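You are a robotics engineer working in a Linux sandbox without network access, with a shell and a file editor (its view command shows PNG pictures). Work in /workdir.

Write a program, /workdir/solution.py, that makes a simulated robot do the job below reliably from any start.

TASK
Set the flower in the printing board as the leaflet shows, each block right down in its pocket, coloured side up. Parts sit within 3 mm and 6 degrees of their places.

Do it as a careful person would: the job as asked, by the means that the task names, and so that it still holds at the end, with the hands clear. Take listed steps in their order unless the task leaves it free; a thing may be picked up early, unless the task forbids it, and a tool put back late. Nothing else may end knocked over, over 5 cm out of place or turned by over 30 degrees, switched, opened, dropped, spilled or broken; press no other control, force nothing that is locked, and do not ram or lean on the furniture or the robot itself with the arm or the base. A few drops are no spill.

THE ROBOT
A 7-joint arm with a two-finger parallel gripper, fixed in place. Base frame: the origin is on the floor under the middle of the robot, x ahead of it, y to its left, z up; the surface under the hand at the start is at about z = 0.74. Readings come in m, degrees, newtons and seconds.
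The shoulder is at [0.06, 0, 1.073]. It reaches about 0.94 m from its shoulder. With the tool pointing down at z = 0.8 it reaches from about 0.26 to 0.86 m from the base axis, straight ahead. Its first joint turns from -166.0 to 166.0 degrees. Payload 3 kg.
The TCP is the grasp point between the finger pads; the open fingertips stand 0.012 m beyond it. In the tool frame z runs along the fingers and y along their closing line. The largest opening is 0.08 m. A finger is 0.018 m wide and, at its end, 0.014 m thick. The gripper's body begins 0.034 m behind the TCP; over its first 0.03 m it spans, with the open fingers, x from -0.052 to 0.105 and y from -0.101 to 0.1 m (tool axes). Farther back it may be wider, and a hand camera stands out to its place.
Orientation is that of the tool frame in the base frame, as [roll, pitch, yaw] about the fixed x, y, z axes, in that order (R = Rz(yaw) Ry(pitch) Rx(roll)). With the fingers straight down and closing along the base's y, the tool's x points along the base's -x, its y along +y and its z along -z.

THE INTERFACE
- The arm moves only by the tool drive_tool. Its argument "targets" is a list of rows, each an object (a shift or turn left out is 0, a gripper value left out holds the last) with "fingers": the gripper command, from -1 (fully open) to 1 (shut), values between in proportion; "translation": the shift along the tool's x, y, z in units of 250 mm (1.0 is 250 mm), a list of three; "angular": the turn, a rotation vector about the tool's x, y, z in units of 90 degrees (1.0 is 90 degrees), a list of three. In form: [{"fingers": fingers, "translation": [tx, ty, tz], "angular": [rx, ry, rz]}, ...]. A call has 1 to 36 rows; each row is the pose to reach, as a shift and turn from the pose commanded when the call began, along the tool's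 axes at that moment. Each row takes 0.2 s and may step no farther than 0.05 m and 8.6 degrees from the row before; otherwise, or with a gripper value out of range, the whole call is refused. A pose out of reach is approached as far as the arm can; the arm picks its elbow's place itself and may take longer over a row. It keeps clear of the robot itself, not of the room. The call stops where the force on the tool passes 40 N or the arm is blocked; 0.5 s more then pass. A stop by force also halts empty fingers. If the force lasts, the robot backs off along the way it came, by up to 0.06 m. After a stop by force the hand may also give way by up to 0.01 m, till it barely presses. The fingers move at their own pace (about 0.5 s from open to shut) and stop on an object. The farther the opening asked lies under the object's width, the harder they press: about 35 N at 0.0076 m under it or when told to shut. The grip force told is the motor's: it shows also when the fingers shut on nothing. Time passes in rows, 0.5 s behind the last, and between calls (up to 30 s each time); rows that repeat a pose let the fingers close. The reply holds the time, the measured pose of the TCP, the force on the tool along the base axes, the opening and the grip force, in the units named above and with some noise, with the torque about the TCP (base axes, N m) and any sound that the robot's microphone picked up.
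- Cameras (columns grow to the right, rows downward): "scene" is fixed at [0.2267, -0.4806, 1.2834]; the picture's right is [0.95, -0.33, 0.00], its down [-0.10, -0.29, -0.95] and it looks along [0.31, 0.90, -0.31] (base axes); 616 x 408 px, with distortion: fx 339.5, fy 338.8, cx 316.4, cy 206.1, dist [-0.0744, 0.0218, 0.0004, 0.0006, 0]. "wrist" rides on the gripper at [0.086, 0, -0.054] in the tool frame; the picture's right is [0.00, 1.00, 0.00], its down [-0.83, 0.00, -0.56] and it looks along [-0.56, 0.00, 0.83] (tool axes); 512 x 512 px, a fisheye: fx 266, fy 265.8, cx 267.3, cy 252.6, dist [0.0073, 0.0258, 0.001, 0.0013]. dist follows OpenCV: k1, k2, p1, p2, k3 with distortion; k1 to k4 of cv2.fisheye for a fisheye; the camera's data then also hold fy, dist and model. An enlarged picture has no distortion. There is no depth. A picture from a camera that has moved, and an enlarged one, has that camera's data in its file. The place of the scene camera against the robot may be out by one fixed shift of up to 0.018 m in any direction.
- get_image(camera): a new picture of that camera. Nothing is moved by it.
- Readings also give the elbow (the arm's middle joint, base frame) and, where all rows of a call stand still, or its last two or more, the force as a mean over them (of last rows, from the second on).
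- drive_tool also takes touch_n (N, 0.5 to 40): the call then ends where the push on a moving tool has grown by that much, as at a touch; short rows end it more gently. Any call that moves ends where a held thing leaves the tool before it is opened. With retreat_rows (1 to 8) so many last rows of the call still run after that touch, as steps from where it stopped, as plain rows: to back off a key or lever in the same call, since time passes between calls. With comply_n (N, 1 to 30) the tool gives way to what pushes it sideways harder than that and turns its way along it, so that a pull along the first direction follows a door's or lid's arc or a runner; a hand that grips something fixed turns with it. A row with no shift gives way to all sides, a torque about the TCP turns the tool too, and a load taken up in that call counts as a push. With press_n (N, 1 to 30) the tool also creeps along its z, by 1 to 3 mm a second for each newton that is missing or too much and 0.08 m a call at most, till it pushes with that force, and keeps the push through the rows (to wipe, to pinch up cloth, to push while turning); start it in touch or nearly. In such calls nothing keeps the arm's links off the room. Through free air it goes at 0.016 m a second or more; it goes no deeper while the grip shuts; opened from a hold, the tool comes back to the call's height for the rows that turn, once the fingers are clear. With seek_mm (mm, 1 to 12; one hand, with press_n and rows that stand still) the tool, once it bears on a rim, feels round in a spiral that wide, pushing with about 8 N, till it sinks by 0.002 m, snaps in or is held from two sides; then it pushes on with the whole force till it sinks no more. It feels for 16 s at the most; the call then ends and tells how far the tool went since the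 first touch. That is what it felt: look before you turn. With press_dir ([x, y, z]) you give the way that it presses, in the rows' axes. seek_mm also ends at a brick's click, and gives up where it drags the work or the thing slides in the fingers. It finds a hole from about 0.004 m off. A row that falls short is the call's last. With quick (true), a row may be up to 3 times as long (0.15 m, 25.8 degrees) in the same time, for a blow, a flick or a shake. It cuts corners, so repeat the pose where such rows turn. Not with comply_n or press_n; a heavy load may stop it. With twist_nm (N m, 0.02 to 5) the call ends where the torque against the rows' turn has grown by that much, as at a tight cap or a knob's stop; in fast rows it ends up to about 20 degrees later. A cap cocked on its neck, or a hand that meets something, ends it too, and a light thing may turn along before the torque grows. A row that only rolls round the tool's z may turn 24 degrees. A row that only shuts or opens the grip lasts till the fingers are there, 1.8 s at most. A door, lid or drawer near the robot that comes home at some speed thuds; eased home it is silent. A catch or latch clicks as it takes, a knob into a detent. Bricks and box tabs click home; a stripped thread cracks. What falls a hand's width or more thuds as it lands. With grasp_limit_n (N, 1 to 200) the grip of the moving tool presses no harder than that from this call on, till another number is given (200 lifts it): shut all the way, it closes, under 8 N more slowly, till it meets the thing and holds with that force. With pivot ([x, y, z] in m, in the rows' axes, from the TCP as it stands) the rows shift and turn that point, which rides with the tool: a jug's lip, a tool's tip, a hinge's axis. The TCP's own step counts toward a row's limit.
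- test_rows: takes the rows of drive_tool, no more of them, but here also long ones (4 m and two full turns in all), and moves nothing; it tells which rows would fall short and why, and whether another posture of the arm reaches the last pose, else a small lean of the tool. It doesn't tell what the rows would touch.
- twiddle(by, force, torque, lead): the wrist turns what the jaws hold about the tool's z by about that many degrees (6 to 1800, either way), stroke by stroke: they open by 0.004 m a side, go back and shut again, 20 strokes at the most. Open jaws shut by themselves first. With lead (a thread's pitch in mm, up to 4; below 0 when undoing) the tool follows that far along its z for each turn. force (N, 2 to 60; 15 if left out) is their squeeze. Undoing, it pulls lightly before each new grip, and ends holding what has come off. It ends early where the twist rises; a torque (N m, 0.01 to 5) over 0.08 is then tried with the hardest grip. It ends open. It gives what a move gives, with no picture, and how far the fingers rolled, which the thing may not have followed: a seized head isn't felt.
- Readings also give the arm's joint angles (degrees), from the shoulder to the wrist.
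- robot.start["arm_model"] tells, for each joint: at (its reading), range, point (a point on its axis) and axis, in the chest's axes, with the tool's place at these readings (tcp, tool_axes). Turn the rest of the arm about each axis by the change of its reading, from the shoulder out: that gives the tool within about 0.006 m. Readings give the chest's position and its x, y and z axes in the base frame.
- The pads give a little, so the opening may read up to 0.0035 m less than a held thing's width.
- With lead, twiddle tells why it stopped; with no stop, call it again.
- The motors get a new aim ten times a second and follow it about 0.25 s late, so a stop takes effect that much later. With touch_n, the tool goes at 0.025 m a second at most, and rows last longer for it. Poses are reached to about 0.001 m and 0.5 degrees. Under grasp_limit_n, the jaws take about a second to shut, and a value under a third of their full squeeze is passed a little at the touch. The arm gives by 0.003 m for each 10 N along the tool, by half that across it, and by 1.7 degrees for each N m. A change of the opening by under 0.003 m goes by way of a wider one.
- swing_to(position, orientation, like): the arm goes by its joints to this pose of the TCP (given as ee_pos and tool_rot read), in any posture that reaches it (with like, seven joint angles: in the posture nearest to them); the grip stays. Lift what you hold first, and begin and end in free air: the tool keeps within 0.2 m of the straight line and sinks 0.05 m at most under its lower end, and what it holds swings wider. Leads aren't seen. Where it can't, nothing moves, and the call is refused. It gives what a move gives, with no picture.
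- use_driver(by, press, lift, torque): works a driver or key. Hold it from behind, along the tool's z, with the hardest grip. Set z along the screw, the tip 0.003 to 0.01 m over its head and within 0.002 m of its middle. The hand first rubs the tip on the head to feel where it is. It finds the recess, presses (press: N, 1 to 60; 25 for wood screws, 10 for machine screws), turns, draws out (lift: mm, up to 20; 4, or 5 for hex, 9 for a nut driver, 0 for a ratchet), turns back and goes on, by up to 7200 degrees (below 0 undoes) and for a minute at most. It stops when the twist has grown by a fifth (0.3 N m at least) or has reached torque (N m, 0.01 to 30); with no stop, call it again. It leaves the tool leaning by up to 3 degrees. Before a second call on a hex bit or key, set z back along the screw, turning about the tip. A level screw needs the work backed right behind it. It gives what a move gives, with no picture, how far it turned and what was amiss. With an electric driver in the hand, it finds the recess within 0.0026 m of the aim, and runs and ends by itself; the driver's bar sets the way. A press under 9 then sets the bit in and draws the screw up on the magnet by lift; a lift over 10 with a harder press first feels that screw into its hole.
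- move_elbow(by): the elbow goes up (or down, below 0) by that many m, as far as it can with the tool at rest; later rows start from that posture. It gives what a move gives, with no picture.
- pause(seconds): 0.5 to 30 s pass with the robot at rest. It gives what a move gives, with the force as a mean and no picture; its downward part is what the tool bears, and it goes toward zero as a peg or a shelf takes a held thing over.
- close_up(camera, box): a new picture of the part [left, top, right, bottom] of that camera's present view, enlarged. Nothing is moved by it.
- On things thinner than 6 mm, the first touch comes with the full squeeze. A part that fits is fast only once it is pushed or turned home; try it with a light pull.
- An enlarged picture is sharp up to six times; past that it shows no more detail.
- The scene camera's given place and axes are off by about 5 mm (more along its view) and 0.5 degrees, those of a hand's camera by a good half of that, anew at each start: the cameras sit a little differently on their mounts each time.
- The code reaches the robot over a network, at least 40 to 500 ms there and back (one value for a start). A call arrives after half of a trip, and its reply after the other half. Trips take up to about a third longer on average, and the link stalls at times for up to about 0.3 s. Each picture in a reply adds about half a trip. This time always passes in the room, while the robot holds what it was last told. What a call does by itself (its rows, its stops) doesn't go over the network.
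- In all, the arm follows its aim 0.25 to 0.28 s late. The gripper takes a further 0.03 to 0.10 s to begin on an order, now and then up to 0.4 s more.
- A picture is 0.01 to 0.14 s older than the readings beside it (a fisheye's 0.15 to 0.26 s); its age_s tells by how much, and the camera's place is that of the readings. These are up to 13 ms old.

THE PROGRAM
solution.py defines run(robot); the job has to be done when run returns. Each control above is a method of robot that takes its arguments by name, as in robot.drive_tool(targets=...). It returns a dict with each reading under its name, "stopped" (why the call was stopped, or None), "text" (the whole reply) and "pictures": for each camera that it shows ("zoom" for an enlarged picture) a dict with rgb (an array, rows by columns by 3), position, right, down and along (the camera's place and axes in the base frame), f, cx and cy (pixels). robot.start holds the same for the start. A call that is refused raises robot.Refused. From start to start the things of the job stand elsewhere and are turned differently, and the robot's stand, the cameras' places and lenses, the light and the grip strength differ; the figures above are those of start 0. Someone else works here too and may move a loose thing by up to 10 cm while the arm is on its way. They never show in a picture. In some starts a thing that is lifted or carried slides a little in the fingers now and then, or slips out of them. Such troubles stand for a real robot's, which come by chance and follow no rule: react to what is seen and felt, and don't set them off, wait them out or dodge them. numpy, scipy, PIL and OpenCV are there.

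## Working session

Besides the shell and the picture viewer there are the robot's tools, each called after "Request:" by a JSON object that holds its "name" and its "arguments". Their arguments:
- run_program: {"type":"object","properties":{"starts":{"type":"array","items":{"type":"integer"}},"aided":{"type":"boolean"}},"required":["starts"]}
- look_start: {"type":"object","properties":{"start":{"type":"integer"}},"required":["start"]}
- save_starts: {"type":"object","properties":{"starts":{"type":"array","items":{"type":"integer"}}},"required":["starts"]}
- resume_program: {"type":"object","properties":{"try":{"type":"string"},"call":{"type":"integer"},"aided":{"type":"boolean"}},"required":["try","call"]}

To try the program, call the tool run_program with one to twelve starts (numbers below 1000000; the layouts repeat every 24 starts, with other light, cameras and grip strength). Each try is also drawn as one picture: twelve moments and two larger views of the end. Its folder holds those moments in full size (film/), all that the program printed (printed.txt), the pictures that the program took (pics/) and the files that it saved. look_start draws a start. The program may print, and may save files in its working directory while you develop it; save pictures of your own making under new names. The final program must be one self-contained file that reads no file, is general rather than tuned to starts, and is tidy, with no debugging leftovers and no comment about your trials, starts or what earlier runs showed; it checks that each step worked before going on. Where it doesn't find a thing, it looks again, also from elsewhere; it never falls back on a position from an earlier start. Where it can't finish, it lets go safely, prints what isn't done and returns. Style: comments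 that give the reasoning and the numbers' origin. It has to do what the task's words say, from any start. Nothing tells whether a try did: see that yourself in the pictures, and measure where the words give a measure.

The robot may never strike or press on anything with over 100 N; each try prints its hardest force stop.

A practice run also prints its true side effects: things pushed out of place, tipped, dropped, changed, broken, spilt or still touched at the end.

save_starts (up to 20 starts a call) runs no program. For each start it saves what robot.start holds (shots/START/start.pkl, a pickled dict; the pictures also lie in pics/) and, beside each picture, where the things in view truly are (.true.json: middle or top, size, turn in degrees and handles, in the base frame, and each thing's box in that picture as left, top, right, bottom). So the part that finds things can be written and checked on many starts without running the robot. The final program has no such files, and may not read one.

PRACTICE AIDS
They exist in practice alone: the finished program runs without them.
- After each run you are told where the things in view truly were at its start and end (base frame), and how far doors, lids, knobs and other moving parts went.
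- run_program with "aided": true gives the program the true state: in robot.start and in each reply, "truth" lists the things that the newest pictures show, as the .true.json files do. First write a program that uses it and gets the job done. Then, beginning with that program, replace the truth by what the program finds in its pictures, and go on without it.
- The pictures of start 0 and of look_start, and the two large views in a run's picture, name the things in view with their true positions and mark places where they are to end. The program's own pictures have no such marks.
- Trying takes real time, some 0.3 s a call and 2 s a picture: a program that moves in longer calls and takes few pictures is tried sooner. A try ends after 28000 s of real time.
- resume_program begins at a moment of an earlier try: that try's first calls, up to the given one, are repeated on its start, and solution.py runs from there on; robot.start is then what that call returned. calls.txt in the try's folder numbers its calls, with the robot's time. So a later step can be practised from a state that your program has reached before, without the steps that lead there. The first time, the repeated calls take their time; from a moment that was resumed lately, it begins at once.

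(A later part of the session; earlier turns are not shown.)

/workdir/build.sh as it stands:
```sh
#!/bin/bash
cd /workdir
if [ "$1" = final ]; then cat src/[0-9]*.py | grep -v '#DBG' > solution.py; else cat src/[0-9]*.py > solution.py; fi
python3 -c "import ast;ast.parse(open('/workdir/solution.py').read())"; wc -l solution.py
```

Request:
{"name": "run_program", "arguments": {"starts": [97,99,101,104,105], "aided": true}}

```text
start 97: the program ran to its end; ended at 681 s after 373 calls; force stops 0; side effects: none; picture: runs/023_start97/film.png
truly, at the start (base frame, m): flower centre block middle [0.656, 0.066, 0.751], turned -163.0 degrees; yellow petal block middle [0.787, 0.054, 0.752], turned 29.0 degrees; orange petal block middle [0.58, -0.337, 0.752], turned 121.0 degrees; yellow petal block middle [0.624, -0.416, 0.752], turned 101.0 degrees; orange petal block middle [0.575, 0.07, 0.752], turned -174.0 degrees; yellow petal block middle [0.691, -0.346, 0.752], turned -164.0 degrees; orange petal block middle [0.671, 0.127, 0.752], turned -171.0 degrees; stalk block middle [0.734, -0.451, 0.751], turned -55.0 degrees; leaf block middle [0.833, -0.368, 0.752], turned -12.0 degrees; leaf block middle [0.71, 0.2, 0.752], turned 40.0 degrees
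truly, at the end (base frame, m): flower centre block middle [0.725, -0.15, 0.763], turned 163.0 degrees; yellow petal block middle [0.725, -0.206, 0.764], turned -90.0 degrees; orange petal block middle [0.725, -0.095, 0.764], turned 90.0 degrees; yellow petal block middle [0.772, -0.123, 0.764], turned 30.0 degrees; orange petal block middle [0.772, -0.178, 0.764], turned -32.0 degrees; yellow petal block middle [0.678, -0.122, 0.764], turned 150.0 degrees; orange petal block middle [0.678, -0.178, 0.764], turned -150.0 degrees; stalk block middle [0.599, -0.151, 0.763], turned 0.0 degrees; leaf block middle [0.59, -0.098, 0.764], turned 60.0 degrees; leaf block middle [0.591, -0.202, 0.764], turned -60.0 degrees; flower leaflet middle [1.01, -0.033, 0.873], turned -92.0 degrees
                                                                                                                                                                                                                                                                                                                                                                                                                                                                                                                                                                                                                                                                                                                                                                                                                                                                                                                                                                                                                                                                                                                                                                                                                                                                                                                                                                                                                                                                                                                                                                                                                                                                       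                                                                                                                                                                                                                                                                                                                                                                                                                                                                                                                                                                                                                                                                                                                                                                                                                                                                                                                           .

start 99: the program ran to its end; ended at 1382 s after 697 calls; force stops 0; side effects: none; picture: runs/023_start99/film.png
truly, at the start (base frame, m): flower centre block middle [0.464, 0.617, 0.751], turned -15.0 degrees; yellow petal block middle [0.497, 0.709, 0.752], turned 50.0 degrees; orange petal block middle [0.576, 0.293, 0.752], turned -141.0 degrees; yellow petal block middle [0.628, 0.161, 0.752], turned -6.0 degrees; orange petal block middle [0.308, 0.657, 0.752], turned -24.0 degrees; yellow petal block middle [0.708, 0.282, 0.752], turned -139.0 degrees; orange petal block middle [0.377, 0.704, 0.752], turned -8.0 degrees; stalk block middle [0.799, 0.297, 0.751], turned -139.0 degrees; leaf block middle [0.757, 0.402, 0.752], turned 98.0 degrees; leaf block middle [0.202, 0.718, 0.752], turned -102.0 degrees
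truly, at the end (base frame, m): flower centre block middle [0.584, 0.512, 0.763], turned -49.0 degrees; yellow petal block middle [0.598, 0.565, 0.764], turned 75.0 degrees; orange petal block middle [0.57, 0.46, 0.764], turned -105.0 degrees; yellow petal block middle [0.622, 0.473, 0.764], turned -44.0 degrees; orange petal block middle [0.545, 0.552, 0.764], turned 136.0 degrees; yellow petal block middle [0.53, 0.498, 0.764], turned -166.0 degrees; orange petal block middle [0.636, 0.526, 0.764], turned 14.0 degrees; stalk block middle [0.494, 0.424, 0.764], turned -135.0 degrees; leaf block middle [0.452, 0.455, 0.764], turned 105.0 degrees; leaf block middle [0.526, 0.381, 0.764], turned -14.0 degrees; flower leaflet middle [0.712, 0.745, 0.873], turned -35.0 degrees
                                                                                                                                                                                                                                                                                                                                                                                                                                                                                                                                                                                                                                                                                                                                                                                                                                                                                                                                                                                                                                                                                                                                                                                                                                                                                                                                                                                                                                                                                                                                                                                                                                                                             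                                                                                                                                                                                                                                                                                                                                                                                                                                                                                                                                                                                                                                                                                                                                                                                                                                                                                                                     .

start 101: the program ran to its end; ended at 823 s after 424 calls; force stops 0; side effects: none; picture: runs/023_start101/film.png
truly, at the start (base frame, m): flower centre block middle [0.505, 0.172, 0.751], turned 135.0 degrees; yellow petal block middle [0.732, 0.108, 0.752], turned -35.0 degrees; orange petal block middle [0.632, -0.215, 0.752], turned 165.0 degrees; yellow petal block middle [0.539, -0.233, 0.752], turned 118.0 degrees; orange petal block middle [0.65, 0.104, 0.752], turned 24.0 degrees; yellow petal block middle [0.812, -0.228, 0.752], turned -153.0 degrees; orange petal block middle [0.77, 0.244, 0.752], turned -14.0 degrees; stalk block middle [0.769, -0.418, 0.751], turned 0.0 degrees; leaf block middle [0.773, -0.303, 0.752], turned -95.0 degrees; leaf block middle [0.6, 0.292, 0.752], turned 24.0 degrees
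truly, at the end (base frame, m): flower centre block middle [0.775, -0.05, 0.763], turned 146.0 degrees; yellow petal block middle [0.775, -0.105, 0.764], turned -90.0 degrees; orange petal block middle [0.727, -0.078, 0.764], turned -150.0 degrees; yellow petal block middle [0.822, -0.023, 0.764], turned 30.0 degrees; orange petal block middle [0.775, 0.006, 0.764], turned 91.0 degrees; yellow petal block middle [0.728, -0.023, 0.764], turned 151.0 degrees; orange petal block middle [0.822, -0.077, 0.764], turned -30.0 degrees; stalk block middle [0.65, -0.05, 0.764], turned 179.0 degrees; leaf block middle [0.641, -0.102, 0.764], turned -60.0 degrees; leaf block middle [0.642, 0.003, 0.764], turned 61.0 degrees; flower leaflet middle [1.024, -0.065, 0.873], turned -86.0 degrees
                                                                                                                                                                                                                                                                                                                                                                                                                                                                                                                                                                                                                                                                                                                                                                                                                                                                                                                                                                                                                                                                                                                                                                                                                                                                                                                                                                                                                                                                                                                                                                                                                                                                       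                                                                                                                                                                                                                                                                                                                                                                                                                                                                                                                                                                                                                                                                                                                                                                                                                                                                                                                           .

start 104: the program ran to its end; ended at 1083 s after 559 calls; force stops 0; side effects: none; picture: runs/023_start104/film.png
truly, at the start (base frame, m): flower centre block middle [0.214, 0.528, 0.751], turned -52.0 degrees; yellow petal block middle [0.271, 0.65, 0.752], turned 53.0 degrees; orange petal block middle [0.541, 0.364, 0.752], turned -144.0 degrees; yellow petal block middle [0.355, 0.306, 0.752], turned -97.0 degrees; orange petal block middle [0.136, 0.696, 0.752], turned -35.0 degrees; yellow petal block middle [0.656, 0.554, 0.752], turned 64.0 degrees; orange petal block middle [0.296, 0.765, 0.752], turned -73.0 degrees; stalk block middle [0.715, 0.288, 0.751], turned 53.0 degrees; leaf block middle [0.667, 0.413, 0.752], turned 13.0 degrees; leaf block middle [0.065, 0.757, 0.752], turned 63.0 degrees
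truly, at the end (base frame, m): flower centre block middle [0.478, 0.619, 0.763], turned -158.0 degrees; yellow petal block middle [0.423, 0.605, 0.764], turned -165.0 degrees; orange petal block middle [0.438, 0.657, 0.764], turned 135.0 degrees; yellow petal block middle [0.517, 0.58, 0.764], turned -45.0 degrees; orange petal block middle [0.531, 0.633, 0.764], turned 14.0 degrees; yellow petal block middle [0.492, 0.672, 0.764], turned 76.0 degrees; orange petal block middle [0.463, 0.565, 0.764], turned -105.0 degrees; stalk block middle [0.389, 0.53, 0.764], turned 46.0 degrees; leaf block middle [0.419, 0.487, 0.764], turned -15.0 degrees; leaf block middle [0.346, 0.56, 0.764], turned 105.0 degrees; flower leaflet middle [0.574, 0.864, 0.873], turned -34.0 degrees
                                                                                                                                                                                                                                                                                                                                                                                                                                                                                                                                                                                                                                                                                                                                                                                                                                                                                                                                                                                                                                                                                                                                                                                                                                                                                                                                                                                                                                                                                                                                                                                                                                                                              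                                                                                                                                                                                                                                                                                                                                                                                                                                                                                                                                                                                                                                                                                                                                                                                                                                                                                                                    .

start 105: the program ran to its end; ended at 1256 s after 579 calls; force stops 0; side effects: none; picture: runs/023_start105/film.png
truly, at the start (base frame, m): flower centre block middle [0.525, 0.036, 0.751], turned 67.0 degrees; yellow petal block middle [0.598, 0.108, 0.752], turned -42.0 degrees; orange petal block middle [0.491, -0.274, 0.752], turned -62.0 degrees; yellow petal block middle [0.562, -0.278, 0.752], turned -174.0 degrees; orange petal block middle [0.765, 0.06, 0.752], turned 171.0 degrees; yellow petal block middle [0.71, -0.245, 0.752], turned 145.0 degrees; orange petal block middle [0.703, 0.138, 0.752], turned 16.0 degrees; stalk block middle [0.58, -0.454, 0.751], turned -10.0 degrees; leaf block middle [0.76, -0.36, 0.752], turned 84.0 degrees; leaf block middle [0.639, 0.267, 0.752], turned 71.0 degrees
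truly, at the end (base frame, m): flower centre block middle [0.725, -0.1, 0.764], turned 105.0 degrees; yellow petal block middle [0.773, -0.072, 0.764], turned 30.0 degrees; orange petal block middle [0.773, -0.127, 0.764], turned -29.0 degrees; yellow petal block middle [0.678, -0.072, 0.764], turned 149.0 degrees; orange petal block middle [0.677, -0.128, 0.764], turned -150.0 degrees; yellow petal block middle [0.725, -0.155, 0.764], turned -90.0 degrees; orange petal block middle [0.725, -0.045, 0.764], turned 90.0 degrees; stalk block middle [0.599, -0.1, 0.763], turned -1.0 degrees; leaf block middle [0.591, -0.152, 0.764], turned -60.0 degrees; leaf block middle [0.592, -0.047, 0.764], turned 61.0 degrees; flower leaflet middle [0.958, -0.191, 0.873], turned -96.0 degrees
                                                                                                                                                                                                                                                                                                                                                                                                                                                                                                                                                                                                                                                                                                                                                                                                                                                                                                                                                                                                                                                                                                                                                                                                                                                                                                                                                                                                                                                                                                                                                                                                                                                                       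                                                                                                                                                                                                                                                                                                                                                                                                                                                                                                                                                                                                                                                                                                                                                                                                                                                                                                                           .
```

```bash
cd /workdir; for s in 99 105; do echo "### $s"; grep -E "^==|FUMBLE|TRUE|MINE|DETOUR|NOT |slipped|SHORT|UNTANGLE|gone|inspect" runs/023_start$s/printed.txt | awk '{k=$0; if ($1=="plan") {k=$1 $2 $3} if (k!=p) print substr($0,1,150); p=k}' | tr -s ' '; done
```

```text
### 99
== flower centre 56.5
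 FUMBLE flower centre 1 [ 0.02 -0.08 0.03]
The flower centre has slipped out of the fingers.
 inspect brown [658.74 468.81 762.19]
 TRUE flower centre block [0.654, 0.465, 0.772] tilt 0 board [ 0.02 -0.08]
 MINE [654.26 465.16 771.38] tilt 0
== flower centre 102.3
== yellow petal 137.9
 gone yellow petal [708.26 281.57 762.19] False 0.0
 FUMBLE yellow petal 45 [-0.13 -0.05 0.05]
The yellow petal has slipped out of the fingers.
 inspect yellow [526.69 388.09 762.19]
 TRUE yellow petal block [0.525, 0.38, 0.768] tilt 73 board [-0.14 -0.05]
 MINE [521.42 380.64 767.98] tilt 73
== yellow petal 190.6
 plan yellow petal 10.3 DETOUR [0.39 0.46 0.77] [526.19 391.14 771.36] -6.7 grip [180. 0. -90.] 0.01
 UNTANGLE 222.1 [115.8, 49.7, -54.5, 113.9, 22.3, 45.8, 6.9]
 inspect yellow [375.85 477.97 762.19]
 TRUE yellow petal block [0.374, 0.477, 0.752] tilt 0 board [-0.17 0.12]
 MINE [376.25 479.22 751.54] tilt 0
== yellow petal 247.4
== yellow petal 293.9
== yellow petal 326.1
 plan yellow petal 9.93 DETOUR [0.34 0.53 0.76] [373.58 476.92 763.03] -139.4 grip [-90. -0. 0.] 0.016
== yellow petal 355.4
== orange petal 397.1
== orange petal 433.6
== orange petal 482.6
== stalk 518.1
 FUMBLE stalk -36 [-0.13 -0.08 0.03]
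The stalk has slipped out of the fingers.
 inspect green [557.02 364.33 762.19]
 TRUE stalk block [0.548, 0.367, 0.767] tilt 90 board [-0.13 -0.08]
 MINE [548.22 367.04 766.87] tilt 92
== stalk 568.3
 plan stalk 10.0 DETOUR [0.39 0.46 0.77] [559.05 363.18 766.49] 70.4 grip [ 0. 0. -90.] 0.016
== stalk 600.4
 plan stalk 6.97 DETOUR [0.34 0.53 0.76] [376.73 475.12 762.19] 44.1 grip [180. -0. 0.] 0.016
 plan stalk 7.04 DETOUR [0.34 0.53 0.76] [376.3 476.31 762.19] 44.9 grip [180. -0. 0.] 0.016
== stalk 630.8
== leaf 667.7
 FUMBLE leaf 31 [ 0.04 -0.02 0.05]
The leaf has slipped out of the fingers.
 inspect wood [699.03 586.76 762.19]
 TRUE leaf block [0.703, 0.587, 0.751] tilt 180 board [ 0.14 -0.03]
 MINE [701.95 592. 751.53] tilt 179
== leaf 725.0
== leaf 764.8
 plan leaf 52.02 DETOUR [0.71 0.55 0.74] [703.08 588.12 739.98] -76.2 grip [ 59. -29. -180.] 0.08
 inspect wood [708.77 549.61 762.19]
 TRUE leaf block [0.713, 0.549, 0.751] tilt 180 board [ 0.12 -0.07]
 MINE [712.2 554.29 751.27] tilt 180
== leaf 814.4
 plan leaf 31.15 DETOUR [0.54 0.31 0.75] [713.27 550.28 739.76] -75.7 grip [ 90. -20. 170.] 0.012
 NOT TAKEN [0.6 1.32 4.73] [26.5, 78.8, 27.8, 46.7, -37.0, 37.7, -143.3]
 inspect green [-107.32 574.58 762.19]
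 inspect green [729.59 540.16 762.19]
 UNTANGLE 899.2 [57.3, 53.4, 55.6, 103.7, -54.6, 54.6, -142.4]
 TRUE leaf block [0.74, 0.569, 0.751] tilt 180 board [ 0.15 -0.07]
 MINE [743.94 571.73 751.6 ] tilt 179
== leaf 934.2
 plan leaf 53.53 DETOUR [0.73 0.53 0.74] [740.45 569.59 740.06] -150.2 grip [ 0. -40. 179.] 0.08
 inspect green [543.64 882.72 762.19]
 inspect wood [731.66 533.86 762.19]
 TRUE leaf block [0.729, 0.534, 0.751] tilt 180 board [ 0.12 -0.09]
 UNTANGLE 984.9 [81.9, 75.1, -59.0, 62.6, 33.3, 53.8, 61.6]
 inspect green [-108.25 574.11 762.19]
 inspect wood [731.86 533.12 762.19]
 UNTANGLE 1051.9 [60.7, 50.1, 50.8, 103.9, -50.0, 51.5, -144.7]
 TRUE leaf block [0.729, 0.534, 0.751] tilt 180 board [ 0.12 -0.09]
 inspect green [-90.74 512.6 762.19]
 inspect green [740.84 504.13 762.19]
 UNTANGLE 1172.9 [58.0, 38.6, 48.1, 119.0, -43.9, 41.9, -145.4]
 TRUE leaf block [0.729, 0.534, 0.751] tilt 180 board [ 0.12 -0.09]
 MINE [732.51 536.01 751.49] tilt 179
== leaf 1216.2
 plan leaf 18.49 DETOUR [0.39 0.47 0.75] [728.81 534.09 739.99] -150.1 grip [ -0. -30. 180.] 0.016
 UNTANGLE 1216.2 [75.3, 67.9, -51.0, 65.4, 23.1, 49.7, 60.5]
 plan leaf 18.49 DETOUR [0.39 0.47 0.75] [728.81 534.09 739.99] -150.1 grip [ -0. -30. 180.] 0.016
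 inspect green [381.82 475.56 762.19]
 TRUE leaf block [0.378, 0.483, 0.753] tilt 90 board [-0.17 0.12]
 MINE [375.31 480.24 753.12] tilt 91
== leaf 1276.5
 plan leaf 16.0 DETOUR [0.53 0.31 0.77] [386.29 474.86 752.49] 44.1 grip [180. 0. 90.] 0.016
== leaf 1309.9
 plan leaf 9.66 DETOUR [0.6 0.27 0.76] [547.48 295.21 762.19] -125.6 grip [90. -0. 0.] 0.01
 plan leaf 9.65 DETOUR [0.6 0.27 0.76] [547.88 294.83 762.19] -125.5 grip [90. -0. 0.] 0.01
== leaf 1335.8
### 105
== flower centre 69.4
 FUMBLE flower centre -7 [-0.16 0.06 0.03]
The flower centre has slipped out of the fingers.
 inspect brown [567.25 -35.77 762.51]
 TRUE flower centre block [0.563, -0.036, 0.772] tilt 0 board [-0.16 0.06]
 MINE [562.62 -35.61 771.71] tilt 0
== flower centre 127.8
== yellow petal 173.9
== yellow petal 215.3
 FUMBLE yellow petal 62 [0.02 0.11 0.07]
The yellow petal has slipped out of the fingers.
 inspect yellow [578.08 -82.34 762.51]
 TRUE yellow petal block [0.581, -0.091, 0.772] tilt 90 board [-0.14 0.01]
 MINE [580.07 -87.66 773.26] tilt 89
== yellow petal 318.4
 plan yellow petal 10.0 DETOUR [0.56 0. 0.77] [568.59 -91.09 772.34] -89.7 grip [180. 0. 90.] 0.016
 inspect yellow [552.29 20.55 762.51]
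 TRUE yellow petal block [0.557, 0.021, 0.752] tilt 0 board [-0.17 0.12]
 MINE [553.13 20.99 751.79] tilt 0
== yellow petal 383.8
== yellow petal 429.2
 plan yellow petal 9.85 DETOUR [0.6 0.08 0.76] [556.64 21.54 763.28] 8.9 grip [-90. -0. 0.] 0.016
== yellow petal 461.9
== orange petal 505.8
== orange petal 548.0
== orange petal 590.2
== stalk 633.6
 FUMBLE stalk 51 [-0.05 0.06 0.05]
The stalk has slipped out of the fingers.
 inspect green [678.86 -29.7 762.51]
 TRUE stalk block [0.676, -0.038, 0.775] tilt 91 board [-0.05 0.06]
 MINE [675.5 -37.64 774.82] tilt 91
== stalk 694.0
 plan stalk 11.75 DETOUR [ 0.55 -0.2 0.77] [673.31 -26.35 774.68] -168.9 grip [180. 0. 90.] 0.016
== stalk 733.1
 plan stalk 6.87 DETOUR [ 0.58 -0.28 0.76] [ 550.3 -218.43 762.51] 4.2 grip [ 0. -0. 0.] 0.016
 plan stalk 6.96 DETOUR [ 0.58 -0.28 0.76] [ 551.02 -218.35 762.51] 4.2 grip [ 0. -0. 0.] 0.016
== stalk 760.7
The stalk has slipped out of the fingers.
 UNTANGLE 788.2 [-27.0, 35.6, 48.0, 106.2, -40.2, 58.3, -49.3]
 inspect green [ 588.46 -325.39 762.51]
 TRUE stalk block [0.586, -0.311, 0.751] tilt 180 board [-0.14 -0.21]
 MINE [ 585.32 -311.25 751.79] tilt 179
== stalk 858.2
 plan stalk 10.0 DETOUR [ 0.55 -0.2 0.76] [ 585.3 -311.06 740.29] 179.4 grip [180. 0. 180.] 0.016
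 inspect green [ 545.28 -218.06 762.51]
 TRUE stalk block [0.55, -0.224, 0.747] tilt 90 board [-0.17 -0.12]
 MINE [ 549.92 -223.99 746.98] tilt 89
== stalk 916.8
 plan stalk 11.75 DETOUR [ 0.55 -0.2 0.77] [ 548.97 -212.53 747.23] 4.7 grip [-0. 0. 90.] 0.016
== stalk 951.7
 plan stalk 6.87 DETOUR [ 0.58 -0.28 0.76] [ 551.77 -220.28 762.51] -0.4 grip [ 0. -0. 0.] 0.016
 plan stalk 6.94 DETOUR [ 0.58 -0.28 0.76] [ 552.53 -220.6 762.51] -0.1 grip [ 0. -0. 0.] 0.016
== stalk 979.8
== leaf 1018.9
== leaf 1066.9
The leaf has slipped out of the fingers.
== leaf 1091.1
 FUMBLE leaf 36 [-0.08 0.06 0.05]
The leaf has slipped out of the fingers.
 inspect green [641.18 -60.34 762.51]
 TRUE leaf block [0.64, -0.064, 0.772] tilt 0 board [-0.08 0.04]
 MINE [638.08 -59.6 771.65] tilt 0
== leaf 1153.0
 plan leaf 7.7 DETOUR [0.66 0.08 0.76] [639.57 -63.5 783.16] -69.0 grip [-165. 0. 0.] 0.01
 plan leaf 7.63 DETOUR [0.64 0.08 0.76] [639.57 -63.5 783.16] -69.0 grip [-165. 0. 0.] 0.01
== leaf 1199.7
```

```bash
cd /workdir && ./build.sh final && echo "--- leftovers:" && grep -nEi "DBG|pickle|open\(|truth|fumbl|trial|earlier|practice|TODO" solution.py; echo "--- prints:"; grep -n "print(" solution.py; echo "--- long lines:"; awk 'length>100{print FNR}' solution.py; cd dev && python3 eq.py; cd ..; sed -n '/# Handling/,$p' solution.py
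```

```text
1477 solution.py
--- leftovers:
--- prints:
1412:            print(f"The {plan.block.kind.name} has slipped out of the fingers.")
1466:        print(f"Not done: {trouble}. Still to be set: {left if self.pockets else 'all blocks'}.")
--- long lines:
76 65 65 0.0
131 65 65 1.1102230246251565e-16
78 65 65 0.0
unused []
undefined angle top
undefined side top
undefined y top
    # Handling

    def plan(self, kind):
        """What to do next in this step of the leaflet.  A block on the board goes first, as it
        may lie over a pocket; if its turn hasn't come, it is only set aside."""
        pockets = self.empty_pockets(kind)
        plans = [self.planner(block, pockets if block.kind is kind else []).best()
                 for block in self.loose if self.over_board(block.middle)]
        if not plans:
            # The wrist can't turn every petal to every pocket, so share the pockets out.
            blocks = [block for block in self.loose if block.kind is kind][:len(pockets)]
            table = [[self.planner(block, [pocket]).best() for pocket in pockets]
                     for block in blocks]
            plans = min(([row[column] for row, column in zip(table, columns)]
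                         for columns in itertools.permutations(range(len(pockets)))),
                        key=lambda plans: sum(min(plan.cost, 100) for plan in plans))
        return min(plans + [Plan(np.inf)], key=lambda plan: plan.cost)

    def approach(self, kind):
        """Come over a block and see it there, since it may have been moved.  Gives the plan."""
        seen = []
        for _ in range(6):
            plan = self.plan(kind)
            if np.isinf(plan.cost):
                break
            hover = plan.block.pose @ plan.grip.taking @ shift(z=-HOVER)
            near = plan.block in seen and apart(hover, self.arm.aim) < 0.03
            if self.travel(hover, plan.grip.gap) and near:
                return plan
            view, seen = self.look(plan.block)
            if difference(hover, self.arm.pose) > 0.25:  # a joint is at its stop
                self.arm.failures.append(hover @ shift(z=HOVER))
                seen = []
            if plan.block.kind in self.missing():
                self.examine([view])
                self.find_missing(near=plan.block.middle)
        return None

    def take(self, plan):
        """Tells whether the block is then in the fingers as planned."""
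        arm, tool = self.arm, plan.block.pose @ plan.grip.taking
        if arm.ease(tool @ shift(z=-0.02)):
            arm.feel(tool, touch_n=5, step=3 * MM)
        if apart(arm.pose, tool) < 4 * MM:
            arm.set_gap(0)
            # The pads give by up to 3.5 mm; a block that is only set aside may be held any way.
            if arm.holding and (not plan.pocket or abs(arm.gap + MM - plan.grip.width) < 3 * MM):
                return True
        arm.failures.append(tool)
        self.let_go(plan.grip.gap)
        return False

    def carry(self, plan):
        """Lift the block 15 mm above all that is on its way and bring it over its target."""
        arm, shape = self.arm, plan.block.kind.shape
        over = plan.target @ plan.grip.holding
        tools = np.array(arm.way(arm.aim, over))
        room = self.obstacles().room(carried(tools @ inv(plan.grip.holding), shape.hull))
        over[2, 3] = (tools[:, 2, 3] - room).max() + 15 * MM
        return arm.rise(max(over[2, 3] - arm.aim[2, 3], 5 * MM)) and self.travel(over)

    def held_pose(self, kind, expected):
        """The block's pose in the tool's frame, as it may have slid; None if it isn't there."""
        view = self.close_up(carried(self.arm.aim @ expected, kind.shape.hull), margin=0.25)
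        if not self.arm.holding:
            return None
        tool = self.arm.pose
        pose, agreed = fit_block([view], kind, tool @ expected, NO_ROLL, (4, 2, 1, 0.7))
        if agreed < 0.8:
            sight = (view, np.where(view.colour_masks()[kind.colour], 1, -1))
            slid = search_pose([sight], kind.shape, tool @ expected, (5, 1, 5, 0, 10, 4))
            pose, agreed = max((pose, agreed), fit_block([view], kind, slid, NO_ROLL, (2, 1, 0.7)),
                               key=lambda fit: fit[1])
        return inv(tool) @ pose if agreed > 0.5 else None

    def insert(self, plan):
        """Feel the held block down to its pocket's floor.  Tells whether it is in the pocket."""
        arm, held = self.arm, inv(plan.grip.holding)

        def tool_for(height):                            # of the block over the pocket's floor
            return shift(z=height) @ plan.target @ inv(held)

        def height():
            return (arm.pose @ held - plan.target)[2, 3]

        for _ in range(3):
            held = self.held_pose(plan.block.kind, held)
            if held is None:
                return False
            if not arm.ease(tool_for(POCKET_DEPTH + 4 * MM)):
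                break
            arm.feel(tool_for(-3 * MM), touch_n=3, step=MM)
            if arm.holding and MM < height() < POCKET_DEPTH / 2:         # it rubs on a wall
                arm.feel(tool_for(-3 * MM), touch_n=8, step=MM)
            if arm.holding and height() > 1.5 * MM:      # the arm missed by more than the play
                arm.press([arm.aim] * 2, 8, seek_mm=3)   # too light to slide the grip
            if height() < 1.5 * MM:                      # it is known to about 0.5 mm
                return True
            arm.rise(15 * MM)
        arm.failures.append(tool_for(0))
        return False

    def let_go(self, gap):
        """Take the load off first, or the hand would spring down as the fingers open."""
        arm = self.arm
        if arm.pose[2, 3] > arm.aim[2, 3] + MM:
            arm.rise(arm.pose[2, 3] - arm.aim[2, 3])
        arm.set_gap(gap)
        arm.move(arm.aim @ shift(z=-HOVER))

    def set_down(self):
        """Lower the block till it bears, and open so that it is free to settle."""
        arm = self.arm
        arm.feel(shift(z=self.table - arm.aim[2, 3]) @ arm.aim, touch_n=2, step=2 * MM)
        self.let_go(arm.gap + SETTLING)

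    def drag(self, plan):
        """Feel for the block with shut fingers and draw it along under a light push."""
        arm, tool = self.arm, plan.block.pose @ plan.grip.taking
        arm.set_gap(0)
        lower = shift(z=-0.02) @ tool
        if not (arm.feel(tool, touch_n=2) and arm.feel(lower, touch_n=2, step=2 * MM)):
            step = (plan.target - plan.block.pose)[:3, 3]
            stroke = [shift(*part * step) @ arm.aim for part in np.linspace(0, 1, 11)]
            arm.press(stroke, 5, touch_n=15)
        arm.move(arm.aim @ shift(z=-HOVER))

    def deliver(self, plan):
        """Bring the held block to its target.  In any case the fingers are empty afterwards."""
        inserted = self.carry(plan) and plan.pocket and self.insert(plan)
        if not self.arm.holding:
            print(f"The {plan.block.kind.name} has slipped out of the fingers.")
        if inserted:
            self.let_go(plan.grip.width + RELEASE)
            self.check([plan.pocket])
        elif self.arm.holding:
            if plan.pocket:                              # back to the table, for a new grip
                planner = self.planner(plan.block, [plan.pocket])
                self.carry(planner.parking(plan.grip, *planner.free_places()))
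            self.set_down()

    def move_block(self, plan):
        """Carry a plan out, and find where the block is afterwards."""
        self.loose.remove(plan.block)
        if not plan.grip.width:
            self.drag(plan)
        elif self.take(plan):
            self.deliver(plan)
        if plan.block.kind in self.missing():
            self.find_missing(near=self.arm.aim[:3, 3])

    def prepare(self):
        """Find out where everything is and where each block is to go."""
        petals = self.read_leaflet(self.find_board())
        self.measure_board()
        seat = shift(z=BLOCK_HEIGHT - POCKET_DEPTH)
        self.pockets = [Block(kind, self.board @ pose @ seat)
                        for kind, (_, pose) in zip([CENTRE, *petals, STALK, LEAVES, LEAVES], RIMS)]
        self.find_missing()

    def work(self):
        """Fill the pockets in the leaflet's order, till all are seen to be right at once."""
        self.prepare()
        tries = Counter()
        while len(self.filled) < len(self.pockets):
            kind = next(kind for kind in KINDS if self.empty_pockets(kind))
            tries[kind] += 1
            if tries[kind] > kind.count + 20:            # standing a block up takes several moves
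                raise GiveUp(f"the {kind.name} doesn't go into its pocket")
            plan = self.approach(kind)
            if not plan:                                 # look at everything afresh
                self.loose = []
                self.find_missing()
                plan = self.approach(kind)
            if plan:
                self.move_block(plan)
            elif self.empty_pockets(kind):
                raise GiveUp(f"no {kind.name} is found where it can be gripped")
            if len(self.filled) == len(self.pockets):    # this also leaves the hand well clear
                self.loose = []
                self.check(self.pockets)

    def break_off(self, trouble):
        """Leave nothing in the fingers, get the hand clear and tell what is left to do."""
        left = ", ".join(pocket.kind.name for pocket in self.pockets if pocket not in self.filled)
        print(f"Not done: {trouble}. Still to be set: {left if self.pockets else 'all blocks'}.")
        if self.arm.holding:
            self.set_down()
        self.arm.rise(HOVER)


def run(robot):
    job = Job(robot)
    try:
        job.work()
    except Exception as trouble:                         # whatever it is, leave the table safe
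        job.break_off(trouble)
```

```bash
cd /workdir && cp solution.py dev/solution_final_v5.py && md5sum solution.py
```

```text
7325e8481b05513041b28957b1302043  solution.py
```

Request:
{"name": "run_program", "arguments": {"starts": [12,13,14,15,16,17]}}

```text
start 12: the program ran to its end; ended at 726 s after 348 calls; force stops 0; side effects: none; picture: runs/024_start12/film.png
truly, at the start (base frame, m): flower centre block middle [0.545, 0.326, 0.751], turned -26.0 degrees; yellow petal block middle [0.747, 0.302, 0.752], turned 62.0 degrees; orange petal block middle [0.586, -0.014, 0.752], turned -166.0 degrees; yellow petal block middle [0.5, -0.083, 0.752], turned -83.0 degrees; orange petal block middle [0.59, 0.476, 0.752], turned 35.0 degrees; yellow petal block middle [0.75, -0.012, 0.752], turned 60.0 degrees; orange petal block middle [0.627, 0.383, 0.752], turned -163.0 degrees; stalk block middle [0.742, -0.185, 0.751], turned 65.0 degrees; leaf block middle [0.793, -0.088, 0.752], turned 152.0 degrees; leaf block middle [0.751, 0.504, 0.752], turned 95.0 degrees
truly, at the end (base frame, m): flower centre block middle [0.725, 0.15, 0.763], turned -25.0 degrees; yellow petal block middle [0.678, 0.177, 0.764], turned 150.0 degrees; orange petal block middle [0.773, 0.123, 0.764], turned -30.0 degrees; yellow petal block middle [0.725, 0.094, 0.764], turned -90.0 degrees; orange petal block middle [0.725, 0.204, 0.764], turned 90.0 degrees; yellow petal block middle [0.772, 0.178, 0.764], turned 30.0 degrees; orange petal block middle [0.677, 0.122, 0.764], turned -150.0 degrees; stalk block middle [0.598, 0.15, 0.764], turned 1.0 degrees; leaf block middle [0.592, 0.097, 0.764], turned -60.0 degrees; leaf block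 middle [0.592, 0.203, 0.764], turned 61.0 degrees; flower leaflet middle [0.967, 0.22, 0.873], turned -77.0 degrees
The orange petal has slipped out of the fingers.
The orange petal has slipped out of the fingers.
The leaf has slipped out of the fingers.

start 13: the program ran to its end; ended at 445 s after 255 calls; force stops 0; side effects: none; picture: runs/024_start13/film.png
truly, at the start (base frame, m): flower centre block middle [0.399, 0.641, 0.751], turned 13.0 degrees; yellow petal block middle [0.446, 0.705, 0.752], turned 81.0 degrees; orange petal block middle [0.573, 0.344, 0.752], turned -134.0 degrees; yellow petal block middle [0.462, 0.213, 0.752], turned 1.0 degrees; orange petal block middle [0.263, 0.75, 0.752], turned -111.0 degrees; yellow petal block middle [0.667, 0.475, 0.752], turned -97.0 degrees; orange petal block middle [0.345, 0.573, 0.752], turned -22.0 degrees; stalk block middle [0.652, 0.312, 0.751], turned -59.0 degrees; leaf block middle [0.724, 0.422, 0.752], turned -118.0 degrees; leaf block middle [0.133, 0.661, 0.752], turned 25.0 degrees
truly, at the end (base frame, m): flower centre block middle [0.548, 0.548, 0.763], turned -2.0 degrees; yellow petal block middle [0.562, 0.601, 0.764], turned 75.0 degrees; orange petal block middle [0.51, 0.587, 0.764], turned 134.0 degrees; yellow petal block middle [0.587, 0.509, 0.764], turned -45.0 degrees; orange petal block middle [0.534, 0.495, 0.764], turned -105.0 degrees; yellow petal block middle [0.494, 0.533, 0.764], turned -166.0 degrees; orange petal block middle [0.601, 0.562, 0.764], turned 14.0 degrees; stalk block middle [0.459, 0.459, 0.764], turned -135.0 degrees; leaf block middle [0.491, 0.417, 0.764], turned -15.0 degrees; leaf block middle [0.417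, 0.491, 0.764], turned 106.0 degrees; flower leaflet middle [0.729, 0.666, 0.873], turned -53.0 degrees

start 14: the program ran to its end; ended at 724 s after 382 calls; force stops 0; side effects: none; picture: runs/024_start14/film.png
truly, at the start (base frame, m): flower centre block middle [0.547, 0.347, 0.751], turned -131.0 degrees; yellow petal block middle [0.759, 0.296, 0.752], turned -176.0 degrees; orange petal block middle [0.558, -0.042, 0.752], turned -7.0 degrees; yellow petal block middle [0.663, -0.135, 0.752], turned -47.0 degrees; orange petal block middle [0.615, 0.433, 0.752], turned 33.0 degrees; yellow petal block middle [0.706, -0.015, 0.752], turned 29.0 degrees; orange petal block middle [0.749, 0.411, 0.752], turned -3.0 degrees; stalk block middle [0.586, -0.301, 0.751], turned 94.0 degrees; leaf block middle [0.853, -0.151, 0.752], turned 28.0 degrees; leaf block middle [0.695, 0.496, 0.752], turned 122.0 degrees
truly, at the end (base frame, m): flower centre block middle [0.725, 0.15, 0.764], turned -131.0 degrees; yellow petal block middle [0.677, 0.178, 0.764], turned 150.0 degrees; orange petal block middle [0.772, 0.122, 0.764], turned -30.0 degrees; yellow petal block middle [0.724, 0.095, 0.764], turned -90.0 degrees; orange petal block middle [0.677, 0.122, 0.764], turned -150.0 degrees; yellow petal block middle [0.772, 0.177, 0.764], turned 30.0 degrees; orange petal block middle [0.725, 0.205, 0.764], turned 90.0 degrees; stalk block middle [0.599, 0.15, 0.764], turned -179.0 degrees; leaf block middle [0.591, 0.202, 0.764], turned 60.0 degrees; leaf block middle [0.591, 0.098, 0.764], turned -60.0 degrees; flower leaflet middle [0.954, 0.168, 0.873], turned -83.0 degrees
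The orange petal has slipped out of the fingers.
The orange petal has slipped out of the fingers.
The orange petal has slipped out of the fingers.
The orange petal has slipped out of the fingers.

start 15: the program ran to its end; ended at 570 s after 296 calls; force stops 0; side effects: none; picture: runs/024_start15/film.png
truly, at the start (base frame, m): flower centre block middle [0.494, 0.173, 0.751], turned -10.0 degrees; yellow petal block middle [0.716, 0.318, 0.752], turned 138.0 degrees; orange petal block middle [0.524, -0.041, 0.752], turned 94.0 degrees; yellow petal block middle [0.601, -0.126, 0.752], turned -162.0 degrees; orange petal block middle [0.639, 0.419, 0.752], turned -9.0 degrees; yellow petal block middle [0.713, -0.021, 0.752], turned 167.0 degrees; orange petal block middle [0.724, 0.458, 0.752], turned -65.0 degrees; stalk block middle [0.767, -0.224, 0.751], turned 6.0 degrees; leaf block middle [0.929, -0.082, 0.752], turned -28.0 degrees; leaf block middle [0.545, 0.365, 0.752], turned 94.0 degrees
truly, at the end (base frame, m): flower centre block middle [0.725, 0.151, 0.764], turned -10.0 degrees; yellow petal block middle [0.773, 0.178, 0.764], turned 28.0 degrees; orange petal block middle [0.725, 0.205, 0.764], turned 91.0 degrees; yellow petal block middle [0.725, 0.095, 0.764], turned -90.0 degrees; orange petal block middle [0.772, 0.123, 0.764], turned -30.0 degrees; yellow petal block middle [0.677, 0.178, 0.764], turned 150.0 degrees; orange petal block middle [0.678, 0.123, 0.764], turned -149.0 degrees; stalk block middle [0.599, 0.15, 0.764], turned 0.0 degrees; leaf block middle [0.591, 0.097, 0.764], turned -59.0 degrees; leaf block middle [0.591, 0.203, 0.764], turned 60.0 degrees; flower leaflet middle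 [0.96, 0.253, 0.873], turned -80.0 degrees

start 16: the program ran to its end; ended at 701 s after 369 calls; force stops 0; side effects: none; picture: runs/024_start16/film.png
truly, at the start (base frame, m): flower centre block middle [0.49, -0.027, 0.751], turned -158.0 degrees; yellow petal block middle [0.74, 0.049, 0.752], turned -22.0 degrees; orange petal block middle [0.45, -0.132, 0.752], turned 39.0 degrees; yellow petal block middle [0.606, -0.404, 0.752], turned 114.0 degrees; orange petal block middle [0.583, 0.174, 0.752], turned -9.0 degrees; yellow petal block middle [0.697, -0.271, 0.752], turned -117.0 degrees; orange petal block middle [0.689, 0.181, 0.752], turned -28.0 degrees; stalk block middle [0.78, -0.478, 0.751], turned 2.0 degrees; leaf block middle [0.7, -0.385, 0.752], turned -82.0 degrees; leaf block middle [0.509, 0.205, 0.752], turned 87.0 degrees
truly, at the end (base frame, m): flower centre block middle [0.725, -0.1, 0.763], turned -157.0 degrees; yellow petal block middle [0.772, -0.073, 0.764], turned 29.0 degrees; orange petal block middle [0.725, -0.046, 0.764], turned 91.0 degrees; yellow petal block middle [0.678, -0.072, 0.764], turned 150.0 degrees; orange petal block middle [0.772, -0.127, 0.764], turned -30.0 degrees; yellow petal block middle [0.725, -0.156, 0.764], turned -90.0 degrees; orange petal block middle [0.678, -0.127, 0.764], turned -149.0 degrees; stalk block middle [0.6, -0.1, 0.764], turned 0.0 degrees; leaf block middle [0.591, -0.152, 0.764], turned -60.0 degrees; leaf block middle [0.591, -0.047, 0.764], turned 60.0 degrees; flower leaflet middle [0.956, -0.065, 0.873], turned -105.0 degrees
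The yellow petal has slipped out of the fingers.
The yellow petal has slipped out of the fingers.
The yellow petal has slipped out of the fingers.
The stalk has slipped out of the fingers.

start 17: the program ran to its end; ended at 479 s after 272 calls; force stops 0; side effects: none; picture: runs/024_start17/film.png
truly, at the start (base frame, m): flower centre block middle [0.657, 0.12, 0.751], turned 2.0 degrees; yellow petal block middle [0.802, 0.111, 0.752], turned -142.0 degrees; orange petal block middle [0.484, -0.1, 0.752], turned 149.0 degrees; yellow petal block middle [0.548, -0.279, 0.752], turned -107.0 degrees; orange petal block middle [0.596, 0.193, 0.752], turned 12.0 degrees; yellow petal block middle [0.679, -0.196, 0.752], turned -7.0 degrees; orange petal block middle [0.777, 0.229, 0.752], turned -42.0 degrees; stalk block middle [0.653, -0.459, 0.751], turned -27.0 degrees; leaf block middle [0.669, -0.301, 0.752], turned -44.0 degrees; leaf block middle [0.6, 0.292, 0.752], turned -31.0 degrees
truly, at the end (base frame, m): flower centre block middle [0.725, -0.05, 0.763], turned 8.0 degrees; yellow petal block middle [0.677, -0.022, 0.764], turned 150.0 degrees; orange petal block middle [0.678, -0.077, 0.764], turned -149.0 degrees; yellow petal block middle [0.724, -0.105, 0.764], turned -90.0 degrees; orange petal block middle [0.725, 0.004, 0.764], turned 90.0 degrees; yellow petal block middle [0.772, -0.023, 0.764], turned 30.0 degrees; orange petal block middle [0.772, -0.078, 0.764], turned -30.0 degrees; stalk block middle [0.599, -0.05, 0.764], turned 0.0 degrees; leaf block middle [0.591, -0.103, 0.764], turned -59.0 degrees; leaf block middle [0.59, 0.002, 0.764], turned 61.0 degrees; flower leaflet middle [0.943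, -0.167, 0.873], turned -91.0 degrees
```

View /workdir/runs/024_start14/film.png

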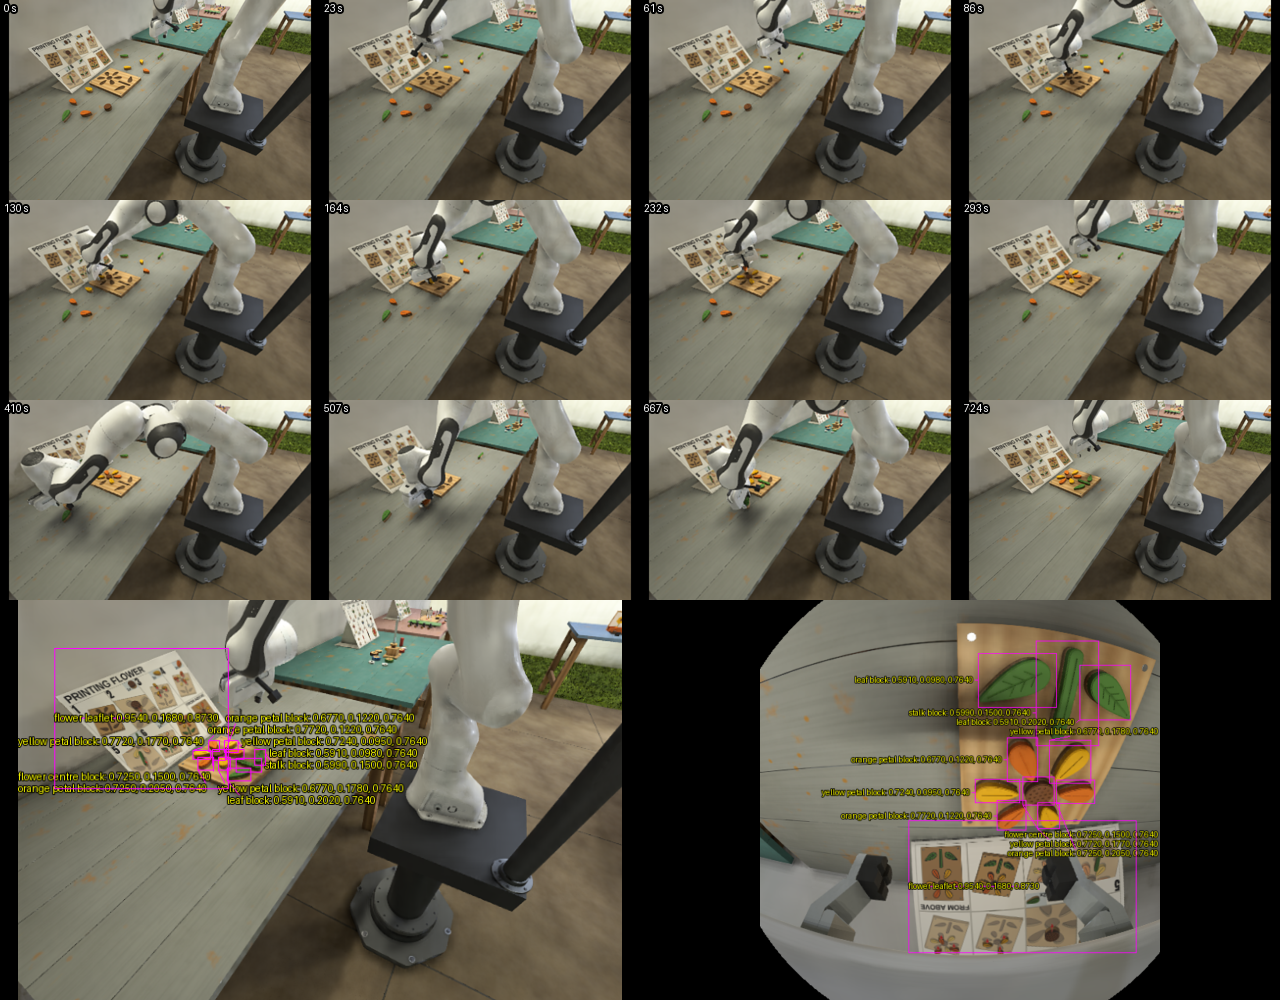

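```bash
cd /workdir && ls runs/024_start14 && cat > dev/sheet.py <<'EOF'
import sys,glob,cv2,numpy as np
d,cam,a,b,out=sys.argv[1],sys.argv[2],int(sys.argv[3]),int(sys.argv[4]),sys.argv[5]
fs=sorted(glob.glob('runs/%s/pics/*_%s.png'%(d,cam)),key=lambda f:int(f.split('/')[-1].split('_')[0]))
print(len(fs)); ims=[]
for f in fs[a:b]:
    im=cv2.resize(cv2.imread(f),(240,240),interpolation=cv2.INTER_AREA)
    cv2.putText(im,f.split('/')[-1][:-4],(4,16),0,0.5,(255,255,0),1,cv2.LINE_AA); ims.append(im)
while len(ims)%7: ims.append(np.zeros_like(ims[0]))
cv2.imwrite(out,np.vstack([np.hstack(ims[i:i+7]) for i in range(0,len(ims),7)]))
EOF
python3 dev/sheet.py 024_start14 '*' 32 67 dev/s14.png; python3 dev/sheet.py 024_start16 '*' 19 54 dev/s16.png
```

```text
calls.txt
film
film.png
pics
printed.txt
solution.py
80
76
```

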